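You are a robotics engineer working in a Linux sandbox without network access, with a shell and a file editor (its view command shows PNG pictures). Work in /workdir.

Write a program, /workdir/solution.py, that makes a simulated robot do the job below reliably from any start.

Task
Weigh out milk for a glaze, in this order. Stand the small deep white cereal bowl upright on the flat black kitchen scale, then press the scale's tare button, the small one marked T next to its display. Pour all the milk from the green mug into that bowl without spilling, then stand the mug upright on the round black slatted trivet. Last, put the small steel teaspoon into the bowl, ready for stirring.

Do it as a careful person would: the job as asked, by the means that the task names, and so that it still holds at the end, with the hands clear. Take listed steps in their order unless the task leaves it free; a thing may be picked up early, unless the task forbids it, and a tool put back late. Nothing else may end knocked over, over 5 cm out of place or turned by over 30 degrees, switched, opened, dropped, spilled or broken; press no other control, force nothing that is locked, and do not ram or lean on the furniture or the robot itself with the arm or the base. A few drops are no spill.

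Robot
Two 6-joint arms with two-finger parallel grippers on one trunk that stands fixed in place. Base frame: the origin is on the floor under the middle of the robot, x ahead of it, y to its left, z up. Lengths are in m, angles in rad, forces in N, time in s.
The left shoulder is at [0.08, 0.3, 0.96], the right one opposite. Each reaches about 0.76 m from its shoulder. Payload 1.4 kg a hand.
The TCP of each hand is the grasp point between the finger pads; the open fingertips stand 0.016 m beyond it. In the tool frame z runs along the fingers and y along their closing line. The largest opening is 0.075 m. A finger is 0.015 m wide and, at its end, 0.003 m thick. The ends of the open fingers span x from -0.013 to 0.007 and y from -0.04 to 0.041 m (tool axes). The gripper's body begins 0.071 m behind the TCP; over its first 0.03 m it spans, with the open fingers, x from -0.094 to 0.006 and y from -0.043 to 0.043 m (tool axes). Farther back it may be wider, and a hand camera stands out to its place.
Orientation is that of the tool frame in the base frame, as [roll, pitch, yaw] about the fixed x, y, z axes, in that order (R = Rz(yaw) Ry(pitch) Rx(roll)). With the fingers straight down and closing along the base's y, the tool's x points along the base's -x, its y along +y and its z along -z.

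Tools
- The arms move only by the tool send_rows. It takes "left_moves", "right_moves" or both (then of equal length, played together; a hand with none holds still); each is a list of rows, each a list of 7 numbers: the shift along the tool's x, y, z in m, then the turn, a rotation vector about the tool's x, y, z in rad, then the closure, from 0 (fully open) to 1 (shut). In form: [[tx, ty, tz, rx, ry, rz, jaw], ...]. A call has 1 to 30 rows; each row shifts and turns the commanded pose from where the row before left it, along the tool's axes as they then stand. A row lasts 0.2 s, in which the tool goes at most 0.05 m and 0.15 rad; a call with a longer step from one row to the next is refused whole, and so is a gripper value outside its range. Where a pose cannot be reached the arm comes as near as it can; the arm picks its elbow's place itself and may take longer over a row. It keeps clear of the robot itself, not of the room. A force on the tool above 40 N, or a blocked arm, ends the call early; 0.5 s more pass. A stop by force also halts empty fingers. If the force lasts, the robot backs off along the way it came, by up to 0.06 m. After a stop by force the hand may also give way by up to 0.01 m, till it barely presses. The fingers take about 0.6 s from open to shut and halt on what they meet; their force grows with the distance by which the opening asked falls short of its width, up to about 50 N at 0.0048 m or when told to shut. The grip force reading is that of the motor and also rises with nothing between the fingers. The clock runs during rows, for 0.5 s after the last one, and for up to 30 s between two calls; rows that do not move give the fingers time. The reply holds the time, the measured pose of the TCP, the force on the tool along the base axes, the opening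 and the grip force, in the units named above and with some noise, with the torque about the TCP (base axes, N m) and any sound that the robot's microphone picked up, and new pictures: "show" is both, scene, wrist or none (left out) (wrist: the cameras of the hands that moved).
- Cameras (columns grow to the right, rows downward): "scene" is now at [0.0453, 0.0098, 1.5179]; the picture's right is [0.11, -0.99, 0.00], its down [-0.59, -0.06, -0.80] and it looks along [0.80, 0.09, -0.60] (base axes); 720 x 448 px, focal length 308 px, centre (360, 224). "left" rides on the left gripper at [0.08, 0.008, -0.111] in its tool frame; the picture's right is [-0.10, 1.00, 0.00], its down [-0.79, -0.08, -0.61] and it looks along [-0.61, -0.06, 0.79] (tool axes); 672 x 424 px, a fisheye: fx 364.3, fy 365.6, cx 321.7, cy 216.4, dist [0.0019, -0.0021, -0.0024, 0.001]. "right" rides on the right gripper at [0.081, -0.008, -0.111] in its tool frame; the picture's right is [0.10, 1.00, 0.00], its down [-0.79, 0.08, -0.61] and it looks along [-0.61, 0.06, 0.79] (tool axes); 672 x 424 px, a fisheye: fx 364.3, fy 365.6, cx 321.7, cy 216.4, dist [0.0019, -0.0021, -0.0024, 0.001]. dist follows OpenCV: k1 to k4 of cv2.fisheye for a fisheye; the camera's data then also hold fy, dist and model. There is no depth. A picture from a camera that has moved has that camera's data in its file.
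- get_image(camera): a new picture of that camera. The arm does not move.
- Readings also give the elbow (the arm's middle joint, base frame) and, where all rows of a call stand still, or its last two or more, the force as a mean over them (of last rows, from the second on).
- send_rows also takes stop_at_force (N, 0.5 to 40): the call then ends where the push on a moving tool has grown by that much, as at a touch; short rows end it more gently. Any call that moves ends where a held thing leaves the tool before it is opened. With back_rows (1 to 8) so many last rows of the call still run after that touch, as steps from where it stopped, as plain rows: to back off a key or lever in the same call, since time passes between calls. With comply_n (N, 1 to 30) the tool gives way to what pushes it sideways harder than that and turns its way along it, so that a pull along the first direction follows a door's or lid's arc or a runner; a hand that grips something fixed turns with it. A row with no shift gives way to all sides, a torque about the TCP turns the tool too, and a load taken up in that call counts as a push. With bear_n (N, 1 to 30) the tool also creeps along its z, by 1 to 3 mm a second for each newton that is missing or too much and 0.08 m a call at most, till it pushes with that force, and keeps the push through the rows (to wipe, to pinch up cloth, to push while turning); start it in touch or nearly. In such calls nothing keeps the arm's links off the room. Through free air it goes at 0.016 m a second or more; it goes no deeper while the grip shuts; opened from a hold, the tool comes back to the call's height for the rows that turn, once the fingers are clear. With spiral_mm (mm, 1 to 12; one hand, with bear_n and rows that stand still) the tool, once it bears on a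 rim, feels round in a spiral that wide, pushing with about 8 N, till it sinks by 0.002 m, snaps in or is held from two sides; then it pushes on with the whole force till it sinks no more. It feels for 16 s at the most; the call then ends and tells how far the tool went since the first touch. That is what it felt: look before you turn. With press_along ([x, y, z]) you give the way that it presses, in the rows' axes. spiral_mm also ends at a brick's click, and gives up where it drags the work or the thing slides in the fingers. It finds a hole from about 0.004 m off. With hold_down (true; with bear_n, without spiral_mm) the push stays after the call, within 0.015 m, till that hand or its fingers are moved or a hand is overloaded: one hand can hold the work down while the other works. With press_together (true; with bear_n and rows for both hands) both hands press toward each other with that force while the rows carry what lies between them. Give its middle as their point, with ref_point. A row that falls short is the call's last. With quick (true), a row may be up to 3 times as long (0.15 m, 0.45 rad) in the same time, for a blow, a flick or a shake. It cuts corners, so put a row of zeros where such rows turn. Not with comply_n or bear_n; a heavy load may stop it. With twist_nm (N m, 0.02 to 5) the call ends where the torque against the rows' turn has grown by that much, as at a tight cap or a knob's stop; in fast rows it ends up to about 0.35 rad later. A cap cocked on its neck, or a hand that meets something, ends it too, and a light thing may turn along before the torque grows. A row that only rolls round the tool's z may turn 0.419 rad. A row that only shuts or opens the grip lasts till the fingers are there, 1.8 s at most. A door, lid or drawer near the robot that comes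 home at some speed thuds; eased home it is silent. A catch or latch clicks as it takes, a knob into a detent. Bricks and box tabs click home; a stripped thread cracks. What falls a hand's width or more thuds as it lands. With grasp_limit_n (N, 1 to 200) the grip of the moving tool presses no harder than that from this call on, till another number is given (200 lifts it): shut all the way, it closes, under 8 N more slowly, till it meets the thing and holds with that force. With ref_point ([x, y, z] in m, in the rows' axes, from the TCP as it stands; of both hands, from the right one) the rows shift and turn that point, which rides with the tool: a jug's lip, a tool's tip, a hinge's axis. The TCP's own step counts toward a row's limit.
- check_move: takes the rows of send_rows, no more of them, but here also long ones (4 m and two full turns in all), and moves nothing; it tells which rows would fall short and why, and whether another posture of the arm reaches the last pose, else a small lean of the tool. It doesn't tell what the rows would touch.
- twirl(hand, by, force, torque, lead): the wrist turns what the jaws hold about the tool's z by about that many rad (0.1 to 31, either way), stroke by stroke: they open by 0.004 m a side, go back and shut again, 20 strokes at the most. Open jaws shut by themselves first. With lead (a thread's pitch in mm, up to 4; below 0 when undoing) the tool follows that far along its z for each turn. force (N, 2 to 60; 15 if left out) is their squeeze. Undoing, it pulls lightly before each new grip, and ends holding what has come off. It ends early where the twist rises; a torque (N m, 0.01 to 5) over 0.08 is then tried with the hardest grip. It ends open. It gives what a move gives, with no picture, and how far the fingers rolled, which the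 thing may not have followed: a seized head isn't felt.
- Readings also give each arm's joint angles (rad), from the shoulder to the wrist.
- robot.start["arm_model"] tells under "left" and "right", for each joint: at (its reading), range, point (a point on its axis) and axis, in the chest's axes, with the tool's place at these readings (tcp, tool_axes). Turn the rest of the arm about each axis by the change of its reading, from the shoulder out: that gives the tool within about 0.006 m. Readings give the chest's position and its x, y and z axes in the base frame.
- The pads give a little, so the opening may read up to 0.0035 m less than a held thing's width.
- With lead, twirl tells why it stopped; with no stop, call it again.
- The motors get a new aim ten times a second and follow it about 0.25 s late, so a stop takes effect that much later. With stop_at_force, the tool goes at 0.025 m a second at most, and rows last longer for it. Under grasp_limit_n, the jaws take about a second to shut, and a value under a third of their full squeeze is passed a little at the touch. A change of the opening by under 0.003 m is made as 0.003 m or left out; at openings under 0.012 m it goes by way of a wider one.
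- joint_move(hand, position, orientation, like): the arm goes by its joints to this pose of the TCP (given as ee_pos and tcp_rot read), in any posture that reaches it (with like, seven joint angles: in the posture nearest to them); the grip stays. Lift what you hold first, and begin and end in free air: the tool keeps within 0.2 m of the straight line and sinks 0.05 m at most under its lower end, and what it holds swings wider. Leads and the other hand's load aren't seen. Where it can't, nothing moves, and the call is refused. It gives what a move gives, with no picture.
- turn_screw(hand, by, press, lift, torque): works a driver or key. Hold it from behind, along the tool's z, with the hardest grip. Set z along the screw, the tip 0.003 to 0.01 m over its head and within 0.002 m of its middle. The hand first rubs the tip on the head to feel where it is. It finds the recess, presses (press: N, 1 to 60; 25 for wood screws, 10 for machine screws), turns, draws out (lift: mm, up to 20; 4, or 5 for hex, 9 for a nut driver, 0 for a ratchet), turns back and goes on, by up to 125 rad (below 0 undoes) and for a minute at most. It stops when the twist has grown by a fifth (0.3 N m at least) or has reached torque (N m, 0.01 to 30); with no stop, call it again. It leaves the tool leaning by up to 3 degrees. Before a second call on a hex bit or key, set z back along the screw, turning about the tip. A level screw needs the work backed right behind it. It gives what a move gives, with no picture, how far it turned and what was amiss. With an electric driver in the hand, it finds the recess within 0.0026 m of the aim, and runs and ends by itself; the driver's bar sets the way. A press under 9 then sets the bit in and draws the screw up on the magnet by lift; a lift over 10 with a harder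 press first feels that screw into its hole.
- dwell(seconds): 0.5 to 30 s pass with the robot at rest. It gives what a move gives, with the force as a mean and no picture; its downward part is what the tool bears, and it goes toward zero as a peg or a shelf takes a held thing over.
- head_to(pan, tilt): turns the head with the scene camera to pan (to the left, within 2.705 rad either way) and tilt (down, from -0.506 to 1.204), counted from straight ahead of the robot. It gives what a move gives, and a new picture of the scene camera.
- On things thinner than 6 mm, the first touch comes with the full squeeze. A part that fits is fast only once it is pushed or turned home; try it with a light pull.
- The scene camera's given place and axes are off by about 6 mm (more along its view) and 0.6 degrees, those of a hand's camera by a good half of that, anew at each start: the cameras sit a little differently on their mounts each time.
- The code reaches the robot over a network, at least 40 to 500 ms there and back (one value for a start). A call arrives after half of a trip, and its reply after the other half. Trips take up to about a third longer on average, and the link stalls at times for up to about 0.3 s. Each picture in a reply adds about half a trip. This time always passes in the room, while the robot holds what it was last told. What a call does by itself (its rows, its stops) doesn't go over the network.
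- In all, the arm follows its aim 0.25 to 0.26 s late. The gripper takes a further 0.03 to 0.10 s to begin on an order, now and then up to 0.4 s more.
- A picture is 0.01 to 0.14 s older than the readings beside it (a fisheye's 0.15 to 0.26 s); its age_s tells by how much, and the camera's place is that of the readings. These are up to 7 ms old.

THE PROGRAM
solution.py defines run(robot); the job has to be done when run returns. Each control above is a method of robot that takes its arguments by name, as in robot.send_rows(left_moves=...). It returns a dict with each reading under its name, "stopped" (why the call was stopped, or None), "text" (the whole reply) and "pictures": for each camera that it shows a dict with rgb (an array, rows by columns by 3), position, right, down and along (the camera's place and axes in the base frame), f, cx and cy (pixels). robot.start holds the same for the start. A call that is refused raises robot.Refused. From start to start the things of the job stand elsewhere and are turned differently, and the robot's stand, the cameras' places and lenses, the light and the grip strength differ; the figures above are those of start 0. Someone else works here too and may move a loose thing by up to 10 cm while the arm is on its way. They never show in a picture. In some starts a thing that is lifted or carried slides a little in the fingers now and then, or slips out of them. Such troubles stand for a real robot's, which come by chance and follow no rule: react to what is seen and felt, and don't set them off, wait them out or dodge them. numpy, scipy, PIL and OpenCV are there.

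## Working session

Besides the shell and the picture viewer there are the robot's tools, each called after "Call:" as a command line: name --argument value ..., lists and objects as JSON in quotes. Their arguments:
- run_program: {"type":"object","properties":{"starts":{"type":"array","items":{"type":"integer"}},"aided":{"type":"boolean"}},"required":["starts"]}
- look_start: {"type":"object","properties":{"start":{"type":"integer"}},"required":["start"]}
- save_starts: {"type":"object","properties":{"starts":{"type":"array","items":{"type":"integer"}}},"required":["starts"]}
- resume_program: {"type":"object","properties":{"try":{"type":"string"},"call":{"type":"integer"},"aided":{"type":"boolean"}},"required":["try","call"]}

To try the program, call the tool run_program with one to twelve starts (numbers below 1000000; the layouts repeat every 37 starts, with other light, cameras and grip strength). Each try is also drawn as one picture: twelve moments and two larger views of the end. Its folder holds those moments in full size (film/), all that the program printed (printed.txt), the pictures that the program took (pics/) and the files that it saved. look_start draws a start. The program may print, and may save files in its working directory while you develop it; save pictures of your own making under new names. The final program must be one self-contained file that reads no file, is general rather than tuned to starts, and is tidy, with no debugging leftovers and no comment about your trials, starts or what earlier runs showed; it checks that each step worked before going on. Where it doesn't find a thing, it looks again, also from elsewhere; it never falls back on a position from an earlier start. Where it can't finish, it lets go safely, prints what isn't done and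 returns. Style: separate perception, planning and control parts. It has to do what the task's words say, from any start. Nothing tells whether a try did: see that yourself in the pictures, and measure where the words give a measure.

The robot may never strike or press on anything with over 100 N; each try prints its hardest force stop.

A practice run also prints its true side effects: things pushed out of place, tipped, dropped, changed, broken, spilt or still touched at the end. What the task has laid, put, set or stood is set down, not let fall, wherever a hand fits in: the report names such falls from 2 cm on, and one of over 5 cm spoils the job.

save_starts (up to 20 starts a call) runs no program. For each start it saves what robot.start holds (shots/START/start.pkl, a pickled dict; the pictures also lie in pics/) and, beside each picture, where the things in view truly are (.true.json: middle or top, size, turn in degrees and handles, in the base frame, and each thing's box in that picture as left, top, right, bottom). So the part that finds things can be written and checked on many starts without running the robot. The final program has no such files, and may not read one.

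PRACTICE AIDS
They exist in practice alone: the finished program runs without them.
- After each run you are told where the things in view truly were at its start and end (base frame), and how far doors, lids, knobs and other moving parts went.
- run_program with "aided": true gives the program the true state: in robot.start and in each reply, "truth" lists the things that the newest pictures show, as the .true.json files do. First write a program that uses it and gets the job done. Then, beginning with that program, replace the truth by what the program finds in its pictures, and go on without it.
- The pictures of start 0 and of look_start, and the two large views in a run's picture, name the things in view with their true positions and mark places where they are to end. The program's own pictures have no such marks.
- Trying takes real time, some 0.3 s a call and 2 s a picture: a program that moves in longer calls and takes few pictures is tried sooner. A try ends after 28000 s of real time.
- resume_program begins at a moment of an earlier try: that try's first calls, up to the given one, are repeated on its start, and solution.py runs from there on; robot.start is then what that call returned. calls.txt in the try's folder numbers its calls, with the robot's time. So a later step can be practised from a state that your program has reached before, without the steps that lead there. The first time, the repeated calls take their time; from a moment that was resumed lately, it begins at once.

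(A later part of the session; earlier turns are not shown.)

```bash
cd /workdir; cat src/a_base.py src/b_see.py
```

```text
"""Weigh out milk for a glaze.

The left arm stands the bowl on the scale and presses tare. The right arm turns the mug until it can
take it by the handle, pours the milk and stands the mug on the trivet. The left arm then lays the
teaspoon into the bowl. Each step is checked, and begun afresh after a setback.

Parts: geometry, perception, planning, control, and the job that strings them together.
"""

from itertools import product

import cv2
import numpy as np
from scipy.spatial.transform import Rotation

rad = np.radians
UP = np.array([0.0, 0.0, 1.0])
SIDES = ("left", "right")
OUTLINED = ("scale", "trivet", "bowl", "mug")
PARTS = {"mug": ["handle"], "scale": ["button"]}

# Sizes of the things (m). A thing's frame lies in the middle of its foot.
TABLE_Z = 0.88
BOWL_R, BOWL_H = 0.075, 0.068
BOWL_WALL = np.array([[0.030, 0.0], [0.053, 0.018], [0.063, 0.032], [0.070, 0.050], [0.075, 0.068]])
SCALE_W, SCALE_D, SCALE_H = 0.169, 0.2195, 0.018
DISPLAY_AT, DISPLAY_W, DISPLAY_D = np.array([0.0, -0.0856, SCALE_H]), 0.0604, 0.025
BUTTON, BUTTON_R = np.array([0.055, -0.0858, 0.021]), 0.008
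MUG_R, MUG_H = 0.039, 0.095
MUG_HANDLE = np.array([[0.043, 0, 0.077], [0.052, 0, 0.083], [0.061, 0, 0.080], [0.068, 0, 0.071],
                       [0.072, 0, 0.058], [0.070, 0, 0.045], [0.064, 0, 0.034], [0.055, 0, 0.024],
                       [0.045, 0, 0.019]])
TRIVET_R, TRIVET_H = 0.090, 0.018
FOOT_R = {"bowl": 0.030, "mug": 0.036, "spoon": 0.0}
# Along the spoon, from the end of its handle to its tip: place, half width and height.
SPOON = 0.001 * np.array([[-70, 2, 2], [-62, 5, 2], [-40, 4.7, 3.5], [-20, 3.5, 7.5], [0, 2.5, 11], [18, 1.8, 13],
                          [24, 3, 12], [30, 10, 11], [38, 13.5, 10], [47, 14.5, 10], [56, 13, 10], [64, 9, 10],
                          [70, 2, 10]])

# The hand, in tool axes.
FULL_OPENING = 0.075
FINGER_EDGE = 0.001 * np.array([[3, 24.5, -50], [3, 21, -40], [3, 12.6, -20], [3, 8.6, -10], [3, 6.2, 0],
                                [3, 3.7, 14], [3, 2.5, 17.5], [2, 0, 17.5], [-13, 0, 12], [-23, 0, 0],
                                [-35, 0, -20], [-46, 0, -36], [-50, 0, -50]])


class Setback(Exception):
    """Something did not go as planned, and the step has to be begun afresh."""


# ======================================================================================
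# Geometry
# ======================================================================================

def norm(v):
    return float(np.linalg.norm(v))


def unit(v):
    return np.asarray(v, float) / norm(v)


def wrap(angle):
    return (angle + np.pi) % (2 * np.pi) - np.pi


def turn(vector):
    return Rotation.from_rotvec(vector).as_matrix()


def turn_of(matrix):
    return Rotation.from_matrix(matrix).as_rotvec()


def heading(angle):
    return np.array([np.cos(angle), np.sin(angle), 0.0])


def azimuth(v):
    return float(np.arctan2(v[1], v[0]))


def arc(radius, z, start, end, count, closed=False):
    a = np.linspace(start, end, count, endpoint=not closed)
    return np.column_stack([radius * np.cos(a), radius * np.sin(a), np.full(count, z)])


def circle(radius, z, count):
    return arc(radius, z, 0, 2 * np.pi, count, closed=True)


def spread(points, count, closed=True):
    """Evenly spaced points along a polyline."""
    points = np.vstack([points, points[:1]]) if closed else np.asarray(points)
    s = np.r_[0, np.cumsum(np.linalg.norm(np.diff(points, axis=0), axis=1))]
    t = (np.arange(count) + 0.5) / count * s[-1]
    return np.column_stack([np.interp(t, s, column) for column in points.T])


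def rounded_rectangle(width, depth, corner, z):
    signs = [(1, 1), (-1, 1), (-1, -1), (1, -1)]
    return np.vstack([arc(corner, z, k * np.pi / 2, (k + 1) * np.pi / 2, 7)
                      + [sx * (width / 2 - corner), sy * (depth / 2 - corner), 0]
                      for k, (sx, sy) in enumerate(signs)])


class Pose:
    """A rigid transform. Twists are six numbers in base axes: a turn, then a shift."""

    def __init__(self, p, R=None):
        self.p = np.array(p, float)
        self.R = np.eye(3) if R is None else np.array(R, float)

    def __matmul__(self, other):
        if isinstance(other, Pose):
            return Pose(self.p + self.R @ other.p, self.R @ other.R)
        return np.asarray(other) @ self.R.T + self.p

    def inverse(self):
        return Pose(-self.R.T @ self.p, self.R.T)

    def shifted(self, shift):
        return Pose(self.p + shift, self.R)

    def turned(self, vector, about):
        Q = turn(vector)
        return Pose(about + Q @ (self.p - about), Q @ self.R)

    def twisted(self, twist):
        return Pose(self.p + twist[3:], turn(twist[:3]) @ self.R)

    def twist_to(self, other):
        return np.r_[turn_of(other.R @ self.R.T), other.p - self.p]

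    def toward(self, other, share):
        return self.twisted(share * self.twist_to(other))

    @property
    def yaw(self):
        return azimuth(self.R[:, 0])

    @property
    def tilt(self):
        return float(np.arccos(np.clip(self.R[2, 2], -1, 1)))


def upright(p, yaw=0.0):
    return Pose(p, turn(UP * yaw))


def tool_at(p, bearing, pitch, roll=0.0, point=(0, 0, 0)):
    """The tool pose with `point` (tool axes) at p and the fingers along `bearing`, `pitch`
    below level. With no roll they close sideways and the camera hangs below them."""
    z = np.cos(pitch) * heading(bearing) - np.sin(pitch) * UP
    y = heading(bearing + np.pi / 2)
    R = np.column_stack([np.cross(y, z), y, z]) @ turn([0, 0, roll])
    return Pose(p - R @ np.asarray(point, float), R)


def skin(name):
    """Points all over the outside of a round thing, in its own frame."""
    rings = {"bowl": BOWL_WALL, "mug": [(MUG_R, z) for z in np.linspace(0, MUG_H, 9)],
             "trivet": [(TRIVET_R, 0.0), (TRIVET_R, TRIVET_H)]}[name]
    return np.vstack([circle(radius, z, 16) for radius, z in rings])


def distance_to(name, pose, points):
    """How far points lie outside a thing or a part of one, taken as a simple solid."""
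    if name == "handle":
        return np.linalg.norm(points[..., None, :] - pose @ MUG_HANDLE, axis=-1).min(-1) - 0.007
    if name == "button":
        return np.linalg.norm(points - pose @ BUTTON, axis=-1) - BUTTON_R
    x, y, z = np.moveaxis(pose.inverse() @ points, -1, 0)
    if name == "scale":
        aside, top = np.maximum(np.abs(x) - SCALE_W / 2, np.abs(y) - SCALE_D / 2), SCALE_H
    elif name == "bowl":
        aside, top = np.hypot(x, y) - np.interp(z, BOWL_WALL[:, 1], BOWL_WALL[:, 0]), BOWL_H
    elif name == "trivet":
        aside, top = np.hypot(x, y) - TRIVET_R, TRIVET_H
    elif name == "mug":
        aside, top = np.hypot(x, y) - MUG_R, MUG_H
    else:
        aside, top = np.hypot(np.maximum(np.abs(x) - 0.056, 0), y) - SPOON[:, 1].max(), SPOON[:, 2].max()
    beyond = np.maximum(z - top, -z)
    return np.where((aside > 0) & (beyond > 0), np.hypot(aside, beyond), np.maximum(aside, beyond))


class Kinematics:
    """Closed-form model of one arm, with its measures taken from the robot's own arm model."""

    MOVING = [0, 1, 3, 4, 5, 6]

    def __init__(self, start, side):
        model = start["arm_model"][side]
        at, points, self.limits = (np.array(model[key])[self.MOVING] for key in ("at", "point", "range"))
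        self.sign = 1 if side == "left" else -1
        self.base = np.array(start["chest position"]) + [points[0, 0], points[0, 1], points[1, 2]]
        upper, fore = points[2] - points[1], points[3] - points[2]
        self.offset = norm((points[1] - points[0])[:2])
        self.upper, self.fore = norm(upper), norm(fore)
        self.straight = at[2] - np.arccos(unit(upper) @ unit(fore))
        in_tool = (points - model["tcp"]) @ np.array(model["tool_axes"]).T
        self.wrist = np.array([in_tool[5, 0], 0.0, in_tool[4, 2]])
        self.link = in_tool[4, 2] - in_tool[3, 2]
        self.home = at

    def chain(self, q):
        """Shoulder, elbow, wrist joint and wrist centre, then the tool's pose."""
        out = heading(-self.sign * q[0])
        pitch = q[1] + q[2] + q[3]

        def leaning(angle):
            return np.sin(angle) * out + np.cos(angle) * UP

        joints = self.base + np.cumsum([self.offset * out, self.upper * leaning(q[1]),
                                        self.fore * leaning(q[1] + q[2] - self.straight),
                                        self.link * leaning(pitch)], axis=0)
        swing, roll = self.sign * (q[4] - np.pi / 2), -self.sign * q[5]
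        z = np.cos(swing) * leaning(pitch) + np.sin(swing) * np.array([-out[1], out[0], 0.0])
        x = leaning(pitch + np.pi / 2)
        y = np.cross(z, x)
        c, s = np.cos(roll), np.sin(roll)
        R = np.column_stack([c * x + s * y, c * y - s * x, z])
        return joints, Pose(joints[3] - R @ self.wrist, R)

    def pose(self, q):
        return self.chain(q)[1]

    def solve(self, pose):
        """The joint angles, and how much farther the arm could stretch (below 0: out of reach)."""
        centre = pose @ self.wrist - self.base
        bearing = azimuth(centre)
        out, side = heading(bearing), heading(bearing + np.pi / 2)
        z = pose.R[:, 2]
        pitch = wrap(np.arctan2(z @ out, z[2]) - np.pi / 2) + np.pi / 2
        swing = np.arcsin(np.clip(z @ side, -1, 1))
        r = centre @ out - self.offset - self.link * np.sin(pitch)
        h = centre[2] - self.link * np.cos(pitch)
        span = np.hypot(r, h)
        bend = np.arccos(np.clip((span ** 2 - self.upper ** 2 - self.fore ** 2)
                                 / (2 * self.upper * self.fore), -1, 1))
        lift = np.arctan2(r, h) - np.arctan2(self.fore * np.sin(bend), self.upper + self.fore * np.cos(bend))
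        x = np.cos(pitch) * out - np.sin(pitch) * UP
        roll = np.arctan2(z @ np.cross(x, pose.R[:, 0]), pose.R[:, 0] @ x)
        q = np.array([-self.sign * bearing, lift, bend + self.straight, pitch - lift - bend - self.straight,
                      np.pi / 2 + self.sign * swing, -self.sign * roll])
        return q, self.upper + self.fore - span

    def room(self, q):
        """The least angle that is left to a joint's end."""
        return min(np.min(q - self.limits[:, 0]), np.min(self.limits[:, 1] - q))

    def jacobian(self, q):
        joints, tool = self.chain(q)
        out = heading(-self.sign * q[0])
        side = np.array([-out[1], out[0], 0.0])
        pitch = q[1] + q[2] + q[3]
        axes = np.array([-self.sign * UP, side, side, side,
                         self.sign * (np.sin(pitch) * UP - np.cos(pitch) * out), -self.sign * tool.R[:, 2]])
        origins = np.vstack([self.base, joints, joints[3]])
        return np.vstack([axes.T, np.cross(axes, tool.p - origins).T])

    def bearing(self, p):
        return azimuth(p - self.base)

    def distance(self, p):
        return norm((p - self.base)[:2])


def read_pose(reply, side):
    return Pose(reply[side + "_ee_pos"], Rotation.from_euler("xyz", reply[side + "_tcp_rot"]).as_matrix())


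def read_joints(reply, side):
    return np.array(reply[side + "_joint angles"])[Kinematics.MOVING]


# ======================================================================================
# Perception
# ======================================================================================

class Camera:
    """A pinhole or fisheye camera; the pose's axes are right, down and along."""

    def __init__(self, data, pose=None):
        self.data = data
        if pose is None:
            u, _, vt = np.linalg.svd(np.column_stack([data["right"], data["down"], data["along"]]))
            pose = Pose(data["position"], u @ vt)
        self.pose = pose
        self.focal = np.array([data["f"], data.get("fy", data["f"])])
        self.fisheye = data.get("model") == "fisheye"
        self.centre = np.array([data["cx"], data["cy"]]) - (0.0 if self.fisheye else 0.5)

    def at(self, pose):
        return Camera(self.data, pose)

    def project(self, points):
        v = (points - self.pose.p) @ self.pose.R
        if not self.fisheye:
            return v[..., :2] / np.maximum(v[..., 2:], 0.02) * self.focal + self.centre
        r = np.maximum(np.hypot(v[..., 0], v[..., 1]), 1e-9)
        angle = np.arctan2(r, v[..., 2])
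        bent = angle * np.polyval([*self.data["dist"][::-1], 1.0], np.minimum(angle, 1.3) ** 2)
        return v[..., :2] * (bent / r)[..., None] * self.focal + self.centre

    def pixels_per_metre(self, points):
        return self.focal[0] / np.linalg.norm(points - self.pose.p, axis=-1)


def sample(image, pixels, border=cv2.BORDER_REPLICATE):
    grid = np.ascontiguousarray(pixels, np.float32).reshape(-1, pixels.shape[-2], 2)
    values = cv2.remap(image, grid, None, cv2.INTER_LINEAR, borderMode=border)
    return values.reshape(pixels.shape[:-1] + image.shape[2:])


class Picture:
    """A picture, with maps in which each kind of thing stands out from the wooden top."""

    def __init__(self, data, source):
        self.source = source
        self.camera = self.nominal = Camera(data)
        self.rgb = cv2.GaussianBlur(data["rgb"].astype(np.float32), (0, 0), 0.8)
        red, green, blue = cv2.split(np.log(self.rgb + 12))
        self.maps = {"grey": blue - 1.15 * red, "dark": -0.6 * red, "white": 1.5 * blue - red,
                     "green": 2 * green - 2.3 * red, "bright": 0.6 * green, "steel": blue - 1.55 * red,
                     "glaze": np.minimum(green - red + 0.1, green - blue - 0.2)}
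        self.free = np.ones(red.shape, np.float32)

    def covered(self, solids):
        """Which pixels these solids cover. Each is the convex hull of some points."""
        mask = np.zeros(self.free.shape, np.uint8)
        for pixels in map(self.camera.project, solids):
            cv2.fillConvexPoly(mask, cv2.convexHull(np.clip(pixels, -3000, 3000).astype(np.int32)), 1)
        return mask

    def hide(self, solids):
        """Leave out of account what these solids cover."""
        self.free = 1.0 - cv2.dilate(self.covered(solids), np.ones((7, 7), np.uint8)).astype(np.float32)

    def sees(self, pixels):
        return sample(self.free, pixels, cv2.BORDER_CONSTANT) > 0.99

    def values(self, kind, points):
        """A map's values at points in the base frame, and whether they are in view."""
        pixels = self.camera.project(points)
        return sample(self.maps[kind], pixels), self.sees(pixels)

    def contrast(self, kind, pixels, normals, gap):
        """How much more of this kind the inside of each outline point shows than the outside."""
        inner, outer = pixels - gap * normals, pixels + gap * normals
        step = sample(self.maps[kind], inner) - sample(self.maps[kind], outer)
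        return np.clip(step, -0.6, 0.6) * (self.sees(inner) & self.sees(outer))

    def edges(self, kind, pixels, normals, reach):
        """Along each normal, the distance to the best edge within `reach` pixels, and whether there is one."""
        offsets = np.arange(-reach - 4, reach + 4.01, 0.5)
        line = pixels[:, None] + normals[:, None] * offsets[:, None]
< truncated lines 359-539 >
...    """Start a thing's estimate afresh: standing, leaning or in a hand."""
        block = self.block[name]
        spreads = self.LEANING if pose.tilt > 0.01 else self.RESTING + [0, 0, 0.2 * (name == "scale"), 0, 0, 0]
        self.forget(name)
        if carrier:
            self.carrier[name], pose, spreads = carrier, self.hand(carrier).inverse() @ pose, self.HELD
        self.anchor[name] = pose
        self.mean[block] = self.cov[block, :] = self.cov[:, block] = 0
        self.cov[block, block] = np.diag(spreads ** 2)

    def forget(self, name):
        self.anchor.pop(name, None)
        self.carrier.pop(name, None)

    def turn_to(self, name, yaw):
        self.anchor[name] = self.anchor[name] @ upright(np.zeros(3), yaw - self.thing(name).yaw)

    def height_under(self, points):
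        """The height of what things at these points would stand on."""
        heights = np.full(points.shape[:-1], TABLE_Z)
        for name, height in (("scale", SCALE_H), ("trivet", TRIVET_H)):
            if self.knows(name):
                inside = distance_to(name, self.thing(name), points * [1, 1, 0] + (TABLE_Z + height / 2) * UP) < 0
                heights = np.where(inside, TABLE_Z + height, heights)
        return heights

    def gaps(self, points, ignore=()):
        """How far points lie from the table and from the things on it."""
        gaps = np.ones(points.shape[:-1]) if "table" in ignore else points[..., 2] - TABLE_Z
        for name in self.resting():
            for part in {name, *PARTS.get(name, [])} - set(ignore):
                gaps = np.minimum(gaps, distance_to(part, self.thing(name), points))
        return gaps

    def unhidden(self, points, eye, names, behind=0.0):
        """Whether the line of sight to each point, drawn on behind it, misses these things."""
        toward = (eye - points) / np.linalg.norm(eye - points, axis=-1, keepdims=True)
        rays = points[..., None, :] + np.arange(-behind, 0.2, 0.006)[:, None] * toward[..., None, :]
        clear = np.ones(points.shape[:-1], bool)
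        for name in filter(self.knows, names):
            clear &= distance_to(name, self.thing(name), rays).min(-1) > 0.003
        return clear

    # ---- taking in a picture

    def take(self, source):
        """The newest picture of a camera, with the robot's own parts masked."""
        picture = Picture(self.link.reply["pictures"][source], source)
        for side in SIDES:
            q, block = read_joints(self.link.reply, side), self.block[side + " drift"]
            kept = self.drift_kept(side, q)
            self.mean[block] *= kept
            self.cov[block, :] *= kept
            self.cov[:, block] *= kept
            self.cov[block, block] += np.diag((1.02 - kept ** 2) * self.DRIFT ** 2)
            self.last_joints[side] = q
        self.mask_robot(picture)
        return picture

    def mask_robot(self, picture):
        picture.camera = self.camera(picture)[0]
        ball = np.vstack([np.eye(3), -np.eye(3)])
        finger = np.vstack([spread(FINGER_EDGE, 40), [[0.004, 0.027, -0.054], [0.004, 0.026, -0.07]]])
        body = np.array(list(product((-0.094, 0.006), (-0.06, 0.06), (-0.066, -0.085))))
        parts = []
        for side in SIDES if picture.source == "scene" else [picture.source]:
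            hand, shift = self.hand(side), [0, self.link.reply[side + "_opening"] / 2, 0]
            parts += [hand @ ((finger + shift) * [1, sign, 1]) for sign in (1, -1)] + [hand @ body]
            if picture.source == "scene":
                joints = self.kinematics[side].chain(read_joints(self.link.reply, side))[0]
                joints = np.vstack([joints, hand @ [[-0.044, 0, -0.1], [0.085, 0, -0.115]]])
                parts += [np.vstack([a + r * ball, b + r * ball])
                          for a, b, r in zip(joints, joints[1:], (0.06, 0.06, 0.055, 0.045, 0.022))]
        picture.hide(parts)

    def curves(self, picture, name):
        """A thing's outlines, or the fingers', each with its points in the base frame."""
        if name == "fingers":
            hand = self.hand(picture.source)
            return [(o, hand @ o.points) for o in finger_outlines(self.link.reply[picture.source + "_opening"])]
        pose = self.thing(name)
        return [(o, pose @ o.points) for o in outlines(name, pose.inverse() @ picture.camera.pose.p)]

    def measure(self, picture, name, reach):
        """Edge misfits (in standard deviations) with their gradients, and the number of points in view."""
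        camera, by_mount, by_hand = self.camera(picture)
        picture.camera = camera
        misfits, gradients, in_view = [np.zeros(0)], [np.zeros((0, len(self.mean)))], 0
        for outline, points in self.curves(picture, name):
            pixels, normals = outline.seen(camera, points)
            offsets, found = picture.edges(outline.kind, pixels, normals, reach)
            visible = outline.used & picture.sees(pixels - 3 * normals) & picture.sees(pixels + 3 * normals)
            visible &= self.unhidden(points, camera.pose.p, {"bowl", "mug"} - {name})
            in_view += visible.sum()
            keep = found & visible
            if not keep.any():
                continue
            points, normals = points[keep], normals[keep]
            moves = camera.project(points + 1e-5 * np.eye(3)[:, None]) - camera.project(points)
            g = np.einsum("knc,nc->nk", moves, normals) / 1e-5
            rows = -np.hstack([np.cross(points - camera.pose.p, g), g])
            if name == "fingers":
                rows, model_error = rows @ by_mount, 0.0002
            else:
                by_thing, pivot = self.thing_errors(name)
                rows = rows @ (by_mount + by_hand) + np.hstack([np.cross(points - pivot, g), g]) @ by_thing
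                model_error = 0.0006
            deviation = np.hypot(0.5, model_error * camera.pixels_per_metre(points))
            misfits.append(offsets[keep] / deviation)
            gradients.append(rows / deviation[:, None])
        return np.concatenate(misfits), np.vstack(gradients), in_view

    def support(self, picture, name):
        """The share of a thing's visible outline that lies on edges, or None if too little is in view."""
        misfits, _, in_view = self.measure(picture, name, 3)
        return np.sum(np.abs(misfits) < 2) / in_view if in_view >= 20 else None

    def align(self, picture, names, by, block):
        """Turn the camera, by way of one block of the state, until the outlines lie near their edges."""
        camera, variances = picture.camera, np.diag(by @ self.cov @ by.T)
        pans = both_ways(min(2.5 * np.sqrt(variances[:3].sum() / 3 + variances[3:].sum() / 0.06), 0.17), 0.01)
        rolls = both_ways(1.8 * np.sqrt(variances[:3].sum()), 0.04)
        turns = np.array(sorted(product(pans, pans, rolls), key=norm)) @ camera.pose.R.T
        scores = np.zeros(len(turns))
        for name in names:
            for outline, points in self.curves(picture, name):
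                pixels, normals = outline.seen(camera, points)
                turned = points - np.cross(turns[:, None], points - camera.pose.p)
                moved = pixels + camera.project(turned) - camera.project(points)
                scores += picture.contrast(outline.kind, moved, normals, 4) @ outline.used
        self.mean[block] += np.linalg.lstsq(by[:, block], np.r_[turns[np.argmax(scores)], 0, 0, 0], rcond=None)[0]

    def fit(self, picture, names, reaches=(10, 6, 3, 3), align=None):
        """One filter update from the edges of these things. Those that do not lie where they were
        believed to are left out; returns the support of each."""
        prior, information = self.mean.copy(), np.linalg.inv(self.cov)
        supports, names = {}, list(names)
        while names:
            if align:
                self.align(picture, names, *align)
            for reach in reaches:
                parts = [self.measure(picture, name, reach) for name in names]
                misfit, H = np.concatenate([p[0] for p in parts]), np.vstack([p[1] for p in parts])
                step = np.zeros(len(prior))
                for width in (reach, reach / 2, reach / 3):
                    weight = 0.2 / (1 + ((misfit - H @ step) / width) ** 2)
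                    normal = information + H.T @ (H * weight[:, None])
                    step = np.linalg.solve(normal, H.T @ (weight * misfit) - information @ (self.mean - prior))
                self.mean += step
            supports.update({name: self.support(picture, name) for name in names})
            worst = min(names, key=lambda name: -1 if supports[name] is None else supports[name])
            if (supports[worst] or 0) >= self.SUPPORTED:
                self.cov = np.linalg.inv(normal)
                self.cov = (self.cov + self.cov.T) / 2
                break
            names = [name for name in names if name != worst and supports[name] is not None]
            self.mean = prior.copy()
            picture.camera = self.camera(picture)[0]
        picture.camera = self.camera(picture)[0]
        return supports

    def fit_fingers(self, picture):
        """Learn how a hand's camera sits on its mount from the fingers in its picture."""
        picture.hide([])
        self.fit(picture, ["fingers"], align=(self.camera(picture)[1], self.block[picture.source + " camera"]))
        self.mask_robot(picture)

    def likeliest_slide(self, picture, name):
        """The twist in the plane of the finger pads by which a held thing's outlines show best."""
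        hand, camera = self.hand(self.carrier[name]), picture.camera
        shifts = np.arange(-0.021, 0.022, 0.007)
        slides = [np.array([0, pivot, 0, x, 0, z]) for pivot, x, z in product(rad(range(-48, 49, 8)), shifts, shifts)]

        def score(slide):
            pose = hand @ Pose(np.zeros(3)).twisted(self.mean[self.block[name]] + slide) @ self.anchor[name]
            return sum(picture.contrast(outline.kind, *outline.seen(camera, pose @ outline.points), gap).mean()
                       for outline, gap in product(outlines(name, pose.inverse() @ camera.pose.p), (8, 18)))

        return max(slides, key=score)

    def track(self, picture, name):
        """Fit a held thing where it was held, and if it shows badly there, also where it may have slid to."""
        self.cov[self.block[name], self.block[name]] += np.diag(self.HELD ** 2)
        mean, cov, outcomes = self.mean.copy(), self.cov.copy(), []
        for slid in (False, True):
            self.mean, self.cov = mean.copy(), cov.copy()
            if slid:
                self.mean[self.block[name]] += self.likeliest_slide(picture, name)
            support = self.fit(picture, [name], (30, 18, 10, 6, 3, 3))[name]
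            if not slid or (support or 0) > max(outcomes[0][0], self.SUPPORTED) + 0.1:
                outcomes.append((support, self.mean, self.cov))
            if support is None or support > 0.85:
                break
        support, self.mean, self.cov = outcomes[-1]
        picture.camera = self.camera(picture)[0]
        return support

    def update(self, picture):
        """Take in all things that a picture shows; returns the support of each. Of held things,
        only the mug shows well enough to be followed in the fingers."""
        held = ["mug"] if "mug" in self.carrier else []
        resting = [name for name in OUTLINED if name in self.resting()]
        if picture.source == "scene":
            return self.fit(picture, held + resting)
        supports = {name: self.track(picture, name) for name in held if self.carrier[name] == picture.source}
        by_hand = self.camera(picture)[2], self.block[picture.source + " drift"]
        return {**supports, **self.fit(picture, resting, (14, 10, 6, 3, 3), align=by_hand)}

    # ---- finding a thing anew

    def search(self, picture, name, region):
        """The poses on the table, within a region, at which a thing's outlines show best."""
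        camera, step = picture.camera, 0.012 if name == "scale" else 0.008
        places = table_grid(region, step).reshape(-1, 3)
        eyes = camera.pose.p - places
        gap = max(2.0, 0.7 * step * camera.pixels_per_metre(places.mean(0)))
        if name == "scale":
            yaws = np.outer(np.arange(0, 2 * np.pi, rad(10)), np.ones(len(places)))
        else:
            yaws = np.arctan2(eyes[:, 1], eyes[:, 0])[None]
        scores = np.zeros(yaws.shape)
        for outline in outlines(name, np.array([norm(eyes.mean(0)[:2]), 0, eyes[0, 2]])):
            kind = "dark" if name == "trivet" else outline.kind
            for score, yaw in zip(scores, yaws):
                points = placed(outline.points[::2], places, yaw)
                score += picture.contrast(kind, *outline.seen(camera, points), gap).sum(1)
        best, poses = scores.max(0), []
        for _ in range(3):
            k = np.argmax(best)
            poses.append(upright(places[k], yaws[np.argmax(scores[:, k]), k]))
            best = np.where(np.linalg.norm(places - places[k], axis=1) < 0.04, -np.inf, best)
        return poses

    def stances(self, name, pose, eye):
        """The ways in which a thing may stand that shows at this pose on the table. A bowl or a mug
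        may also stand on a flat thing, or lean on its edge."""
        if name not in ("bowl", "mug"):
            return [pose]
        rise = (eye - pose.p) / (eye - pose.p)[2]
        pose = upright(pose.p, self.thing(name).yaw) if self.knows(name) else pose
        raised = pose.shifted(SCALE_H * rise)
        uphill = sum(step * (self.height_under(pose.p + step) > TABLE_Z) for step in circle(0.07, 0, 24))
        leaning = [pose.turned(lean * np.cross(unit(uphill), UP), pose.p + 0.06 * UP).shifted(0.006 * rise)
                   for lean in rad([12, 25]) if norm(uphill) > 0.01]
        return [raised if self.height_under(raised.p) > TABLE_Z else pose, *leaning]

    def locate(self, picture, name, region):
        """Find a thing anew within a region. Nothing changes if it does not show there."""
        if name == "spoon":
            pose = find_spoon(self, picture, region)
            if pose:
                self.put(name, pose)
            return pose is not None
        before = best = self.mean, self.cov, self.anchor
        least = self.SUPPORTED + 0.1
        for place in self.search(picture, name, region):
            for pose in self.stances(name, place, picture.camera.pose.p):
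                self.mean, self.cov, self.anchor = (part.copy() for part in before)
                self.put(name, pose)
                support = (self.fit(picture, [name])[name] or 0) - 0.15 * (pose.tilt > 0.01)
                if support >= least:
                    least, best = support, (self.mean, self.cov, self.anchor)
            self.mean, self.cov, self.anchor = best
            picture.camera = self.camera(picture)[0]
            if best is not before:
                return True
        return False
```

```bash
cd /workdir; cat src/c_find.py
```

```text
SCOOP_AT = 0.047
SPOON_REACH = 0.73
SPOON_SCORE = 0.5


def spoon_maps(belief, picture, near):
    """Two maps of what is no wider than the spoon and stands out, as steel from the wood or as bright from
    the scale's plate. The second leaves out the display, which speaks neither for a spoon nor against one."""
    box = np.ones((int(0.034 * picture.camera.pixels_per_metre(near)) | 1,) * 2, np.uint8)
    on_wood, on_plate = (cv2.morphologyEx(picture.maps[kind], cv2.MORPH_TOPHAT, box) for kind in ("steel", "bright"))
    scales = [belief.thing("scale")] if belief.knows("scale") else []
    plate = picture.covered(pose @ rounded_rectangle(SCALE_W, SCALE_D, 0.019, SCALE_H) for pose in scales)
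    face = rounded_rectangle(DISPLAY_W + 0.004, DISPLAY_D + 0.004, 0.001, 0.0) + DISPLAY_AT
    display = picture.covered(pose @ face for pose in scales)
    things = picture.covered(belief.thing(name) @ (1.04 * skin(name)) for name in ("trivet", "bowl", "mug")
                             if belief.knows(name))
    narrow = np.clip((np.where(plate, on_plate, on_wood) - 0.1) / 0.19, 0, 1) * picture.free * (1 - things)
    return narrow, narrow * (1 - display)


def spoon_scores(maps, camera, places, yaws):
    """For each pose, how well both the handle and the scoop are filled, with nothing round them."""
    gap = max(0.005, 3.5 / camera.pixels_per_metre(places.mean(0)))

    def lines(x, shares, wider=0.0):
        half, z = np.interp(x, SPOON[:, 0], SPOON[:, 1]), np.interp(x, SPOON[:, 0], SPOON[:, 2])
        return np.vstack([np.column_stack([x, share * (half + wider), z]) for share in shares])

    def filled(image, *points):
        return sample(image, camera.project(placed(np.vstack(points), places, yaws)), cv2.BORDER_CONSTANT).mean(1)

    inside, outside = maps
    stem, scoop, beyond = np.linspace(-0.067, 0.02, 14), np.linspace(0.034, 0.062, 6), np.linspace(0.07, 0.085, 4) + gap
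    handle = (filled(inside, lines(stem, (-0.5, 0, 0.5))) - 0.4 * filled(outside, lines(-beyond, [0]))
              - 1.5 * filled(outside, lines(stem[:-1], (-1, 1), gap), lines(stem[:-1], (-1, 1), gap + 0.005)))
    head = (filled(inside, lines(scoop, (-0.9, -0.4, 0.4, 0.9)))
            - 1.5 * filled(outside, lines(scoop, (-1, 1), gap), lines(beyond, [0])))
    return 0.7 * np.minimum(handle, head) + 0.15 * (handle + head)


def find_spoon(belief, picture, region):
    """The pose of the teaspoon whose scoop lies within a region, or None. Round patches suggest where the
    scoop is. What lies far beyond the arm's reach does not count."""
    camera, grid = picture.camera, table_grid(region, 0.003)
    grid[..., 2] = belief.height_under(grid)
    maps = spoon_maps(belief, picture, grid.mean((0, 1)))
    narrow = sample(maps[0], camera.project(grid + 0.01 * UP), cv2.BORDER_CONSTANT)
    patches = cv2.GaussianBlur(narrow, (0, 0), 2.5) - cv2.GaussianBlur(narrow, (0, 0), 7)
    peaks = (patches == cv2.dilate(patches, np.ones((5, 5)))) & (patches > 0.1) & (grid[..., 0] < SPOON_REACH + SCOOP_AT)
    centres = grid[peaks][np.argsort(-patches[peaks])]

    def best_near(guess, step, yaw_step, yaw_count):
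        _, centre, yaw = guess
        steps = np.array(list(product(range(-2, 3), range(-2, 3), range(-yaw_count, yaw_count + 1))))
        yaws, centres = yaw + yaw_step * steps[:, 2], centre + step * steps * [1, 1, 0]
        places = centres - SCOOP_AT * np.column_stack([np.cos(yaws), np.sin(yaws), 0 * yaws])
        scores = spoon_scores(maps, camera, places, yaws) - (places[:, 0] > SPOON_REACH)
        k = np.argmax(scores)
        return scores[k], centres[k], yaws[k]

    guesses = [best_near((0.0, centre, 0.0), 0.004, rad(4), 45) for centre in centres[:25]]
    guesses = [best_near(best_near(guess, 0.002, rad(1.5), 4), 0.0007, rad(0.5), 3)
               for guess in sorted(guesses, key=lambda guess: -guess[0])[:5]]
    score, centre, yaw = max(guesses, key=lambda guess: guess[0], default=(0.0, None, None))
    if score < SPOON_SCORE:
        return None
    middle = centre - SCOOP_AT * heading(yaw)
    return upright(np.r_[middle[:2], belief.height_under(middle)], yaw)


def steel_in_bowl(belief, picture):
    """The share of the white bowl's mouth through which something thin and dark shows."""
    steps = np.arange(-0.062, 0.0621, 0.001)
    grid = np.stack(np.meshgrid(steps, steps, [BOWL_H]), axis=-1)[:, :, 0]
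    values, seen = picture.values("bright", belief.thing("bowl") @ grid)
    inside = seen & (np.hypot(grid[..., 0], grid[..., 1]) < 0.058)
    strokes = cv2.morphologyEx(np.where(inside, values, values.min()), cv2.MORPH_BLACKHAT, np.ones((25, 25), np.uint8))
    return float(np.sum(inside & (strokes > 0.15)) / max(inside.sum(), 1))


HANDLE_YAWS = rad(np.arange(-180, 180, 2))


def handle_votes(belief, picture):
    """For each way that the mug may face, how well the picture shows a handle there: as green
    where it would stand out from the mug, and as a lighter band where it would lie before it."""
    mug, eye = belief.thing("mug"), picture.camera.pose.p
    points = mug @ placed(spread(MUG_HANDLE, 14, closed=False), np.zeros((1, 3)), HANDLE_YAWS - mug.yaw)
    glaze, seen = picture.values("glaze", points)
    stands_out = seen & belief.unhidden(points, eye, ("mug", "bowl"), behind=0.12)
    before = seen & ~stands_out & belief.unhidden(points, eye, ("mug", "bowl")) & (points[..., 2] > mug.p[2] + 0.05)
    aside = 0.011 * unit(np.cross(UP, mug.p - eye))
    left, middle, right = (picture.values("bright", points + k * aside)[0] for k in (-1, 0, 1))
    band = np.clip((middle - np.maximum(left, right)) / 0.1, -0.3, 1) * (glaze > 0)
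    return (np.clip(glaze / 0.12, -1, 1) * stands_out + (band - 0.2) * before).sum(1)


def handle_yaw(votes):
    """The way that the mug faces, by the votes of its pictures, or None if they do not tell."""
    weights = np.exp(0.5 * (votes - votes.max()))
    mean = weights @ np.exp(1j * HANDLE_YAWS) / weights.sum()
    return float(np.angle(mean)) if votes.max() > -2 and abs(mean) > 0.99 else None


def display_width(belief, picture):
    """The share of the scale's display that its text spans, or None if the display is not in plain view."""
    xs, ys = np.linspace(-0.45, 0.45, 91), np.linspace(-0.33, 0.33, 16)
    grid = np.stack(np.meshgrid(xs * DISPLAY_W, ys * DISPLAY_D, [0.0]), axis=-1)[:, :, 0]
    points = belief.thing("scale") @ (grid + DISPLAY_AT)
    values, seen = picture.values("bright", points)
    seen &= belief.unhidden(points, picture.camera.pose.p, ("mug", "bowl"))
    strokes = cv2.morphologyEx(values, cv2.MORPH_BLACKHAT, np.ones((1, 17), np.uint8))
    ink = np.sort(strokes, axis=0)[-2]
    width = float(np.ptp(xs[ink >= 0.35 * ink.max()]))
    return width if seen.all() and ink.max() > 0.12 and width > 0.38 else None
```

```bash
cd /workdir; sed -n 80,272p src/b_see.py
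```

```text
    def edges(self, kind, pixels, normals, reach):
        """Along each normal, the distance to the best edge within `reach` pixels, and whether there is one."""
        offsets = np.arange(-reach - 4, reach + 4.01, 0.5)
        line = pixels[:, None] + normals[:, None] * offsets[:, None]
        values, seen = sample(self.maps[kind], line), self.sees(line)
        steps = (values[:, 4:-12] - values[:, 12:-4]) * (seen[:, 4:-12] & seen[:, 12:-4])
        offsets = offsets[8:-8]
        best = np.argmax(steps * (1 - 0.3 * (offsets / reach) ** 2), axis=1)
        rows = np.arange(len(pixels))
        colours = sample(self.rgb, line)[rows[:, None], best[:, None] + np.arange(2, 15)]
        span = colours[:, 0] - colours[:, -1]
        mix = np.einsum("nkc,nc->nk", colours - colours[:, -1:], span) / (np.sum(span ** 2, 1)[:, None] + 1e-6)
        return offsets[best] + 0.5 * (np.clip(mix, 0, 1).sum(1) - 6.5), steps[rows, best] > 0.15


class Outline:
    """A closed curve on a thing, the kind of map that is high inside it, and how far the visible
    edge lies outside it (for the middle line of a round bar)."""

    def __init__(self, points, kind, swell=0.0, used=None):
        self.points, self.kind, self.swell = points, kind, swell
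        self.used = np.ones(len(points), bool) if used is None else used

    def seen(self, camera, points):
        """Pixels and outward normals, given the curve's points in the base frame."""
        pixels = camera.project(points)
        along = np.roll(pixels, -1, axis=-2) - np.roll(pixels, 1, axis=-2)
        normals = along[..., ::-1] * [1, -1] / (np.linalg.norm(along, axis=-1, keepdims=True) + 1e-9)
        outward = np.sum(normals * (pixels - pixels.mean(-2, keepdims=True)), axis=(-1, -2), keepdims=True)
        normals = normals * np.sign(outward)
        return pixels + normals * self.swell * camera.pixels_per_metre(points)[..., None], normals


def outlines(name, eye):
    """The outlines of a thing in its own frame, as they show from `eye` (in that frame).
    Level outlines are left out where they are seen too nearly edge on."""
    if name == "mug":
        facing = azimuth(eye)
        half = np.arccos(MUG_R / max(norm(eye[:2]), 1.05 * MUG_R))
        foot = arc(MUG_R - 0.003, 0.002, facing - half, facing + half, 21)
        wall = arc(MUG_R, 0.008, facing - half, facing + half, 2)
        rim = arc(MUG_R + 0.0003, MUG_H, facing + half, facing - half, 21)
        return [Outline(spread(np.vstack([foot, wall[1:], rim, wall[:1]]), 72), "green")]
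    if name == "bowl":
        rim = Outline(circle(BOWL_R - 0.002, BOWL_H - 0.0005, 64), "white", 0.002)
        return [rim] if eye[2] - BOWL_H > 0.14 * norm(eye[:2]) else []
    if eye[2] - SCALE_H < 0.25 * norm(eye[:2]):
        return []
    if name == "trivet":
        return [Outline(circle(TRIVET_R - 0.004, TRIVET_H - 0.0035, 64), "grey", 0.004)]
    plate = rounded_rectangle(SCALE_W - 0.002, SCALE_D - 0.002, 0.019, SCALE_H - 0.001)
    display = rounded_rectangle(DISPLAY_W, DISPLAY_D, 0.0005, 0.0) + DISPLAY_AT
    return [Outline(spread(plate, 80), "grey", 0.001), Outline(spread(display, 28), "bright")]


def finger_outlines(opening):
    """The fingers as their own camera sees them, in tool axes."""
    loop = spread(FINGER_EDGE, 44) + [0, opening / 2, 0]
    return [Outline(loop * [1, sign, 1], "dark", used=loop[:, 2] > -0.042) for sign in (1, -1)]


def placed(points, places, yaws):
    """Copies of a set of points, one for each upright pose."""
    c, s = np.cos(yaws)[:, None], np.sin(yaws)[:, None]
    x, y, z = points.T
    return places[:, None] + np.stack([c * x - s * y, s * x + c * y, z + 0 * c], axis=-1)


def table_grid(region, step):
    """Points on the table within a region (x from, x to, y from, y to), as rows and columns."""
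    xs, ys = np.arange(region[0], region[1], step), np.arange(region[2], region[3], step)
    return np.stack(np.meshgrid(xs, ys, [TABLE_Z], indexing="ij"), axis=-1)[:, :, 0]


def both_ways(reach, step):
    return step * np.arange(-int(reach / step), int(reach / step) + 1)


def region_round(p, reach):
    return p[0] - reach, p[0] + reach, p[1] - reach, p[1] + reach


class Belief:
    """A Kalman filter over where the things are and how far the cameras and hands lie from where
    they are read. Every picture corrects all of it, by the edges of the things in view."""

    RESTING = np.array([1e-4, 1e-4, 1e-4, 0.02, 0.02, 2e-4])
    LEANING = np.array([0.2, 0.2, 1e-4, 0.02, 0.02, 0.005])
    HELD = np.array([0.1, 0.1, 0.1, 0.005, 0.005, 0.005])
    OFFSETS = np.array([0.005, 0.008, 0.008, 0.036, 0.02, 0.042])
    FLEX, PLAY = np.array([0.015, 0.015, 0.06]), 0.003
    TOOL = np.array([0.005] * 3 + [0.003] * 3)
    DRIFT = np.array([0.004] * 3 + [0.0013] * 3)
    SUPPORTED = 0.5

    def __init__(self, link):
        self.link = link
        self.kinematics = {side: Kinematics(link.reply, side) for side in SIDES}
        self.home_jacobians = {side: arm.jacobian(arm.home) for side, arm in self.kinematics.items()}
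        spreads = {"scene": [0.011] * 3 + [0.007] * 3}
        for side in SIDES:
            spreads[side] = np.r_[self.OFFSETS, self.FLEX, self.PLAY, self.TOOL]
            spreads[side + " drift"] = self.DRIFT
            spreads[side + " camera"] = [0.007] * 3 + [0.004] * 3
        spreads.update({name: self.RESTING for name in (*OUTLINED, "spoon")})
        ends = np.cumsum([len(s) for s in spreads.values()])
        self.block = {name: slice(end - len(s), end) for (name, s), end in zip(spreads.items(), ends)}
        self.mean = np.zeros(ends[-1])
        self.cov = np.diag(np.concatenate(list(spreads.values())) ** 2)
        self.anchor, self.carrier, self.last_joints = {}, {}, {}

    # ---- the hands

    def drift_kept(self, side, q):
        """The share of the hand's unexplained error at the last picture that still holds at q."""
        last = self.last_joints.get(side)
        return 0.0 if last is None else np.exp(-norm(q - last) ** 2 / 0.6)

    def hand_errors(self, side, q, R):
        """The matrix that takes the state to the twist from a hand's reading to its true pose: offsets of
        the joints, their flex, play in the first one, offsets of the tool, and a drift. At the arm's
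        home the wrist's offsets only turn the hand."""
        J = self.kinematics[side].jacobian(q)
        offsets, matrix = J.copy(), np.zeros((6, len(self.mean)))
        offsets[3:, 3:] -= self.home_jacobians[side][3:, 3:]
        matrix[:, self.block[side]] = np.hstack([offsets, -J[:, 1:4] * J[5, 1:4], J[:, :1] * self.link.swung[side],
                                                 np.kron(np.eye(2), R)])
        matrix[:, self.block[side + " drift"]] = np.eye(6) * self.drift_kept(side, q)
        return matrix

    def present_errors(self, side):
        return self.hand_errors(side, read_joints(self.link.reply, side), read_pose(self.link.reply, side).R)

    def hand(self, side):
        return read_pose(self.link.reply, side).twisted(self.present_errors(side) @ self.mean)

    def camera(self, picture):
        """The true camera of a picture, and how its twist depends on the state: by way of
        its mount, and by way of the hand that carries it."""
        side, pose = picture.source, picture.nominal.pose
        by_mount, by_hand = np.zeros((2, 6, len(self.mean)))
        by_mount[:, self.block["scene" if side == "scene" else side + " camera"]] = np.kron(np.eye(2), pose.R)
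        pose = pose.twisted(by_mount @ self.mean)
        if side != "scene":
            read = read_pose(self.link.reply, side)
            pose = self.hand(side) @ read.inverse() @ pose
            by_hand = self.present_errors(side)
            by_hand[3:] += np.cross(by_hand[:3].T, pose.p - read.p).T
        return picture.nominal.at(pose), by_mount, by_hand

    # ---- the things

    def knows(self, name):
        return name in self.anchor

    def resting(self):
        return [name for name in self.anchor if name not in self.carrier]

    def carried(self, side):
        return next((name for name, carrier in self.carrier.items() if carrier == side), None)

    def in_hand(self, name):
        """A held thing's pose in tool axes."""
        return Pose(np.zeros(3)).twisted(self.mean[self.block[name]]) @ self.anchor[name]

    def slide(self, name):
        """How far the middle of a held thing has moved in the fingers since they shut on it."""
        middle = 0.04 * UP
        return norm(self.in_hand(name) @ middle - self.anchor[name] @ middle)

    def thing(self, name):
        if name in self.carrier:
            return self.hand(self.carrier[name]) @ self.in_hand(name)
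        return self.anchor[name].twisted(self.mean[self.block[name]])

    def thing_errors(self, name):
        """How a thing's twist depends on the state, and the point about which it turns."""
        if name not in self.carrier:
            return np.eye(len(self.mean))[self.block[name]], self.thing(name).p
        hand, matrix = self.hand(self.carrier[name]), self.present_errors(self.carrier[name])
        matrix[:, self.block[name]] = np.kron(np.eye(2), hand.R)
        return matrix, hand.p

    def put(self, name, pose, carrier=None):
        """Start a thing's estimate afresh: standing, leaning or in a hand."""
        block = self.block[name]
        spreads = self.LEANING if pose.tilt > 0.01 else self.RESTING + [0, 0, 0.2 * (name == "scale"), 0, 0, 0]
        self.forget(name)
        if carrier:
            self.carrier[name], pose, spreads = carrier, self.hand(carrier).inverse() @ pose, self.HELD
        self.anchor[name] = pose
        self.mean[block] = self.cov[block, :] = self.cov[:, block] = 0
        self.cov[block, block] = np.diag(spreads ** 2)
```

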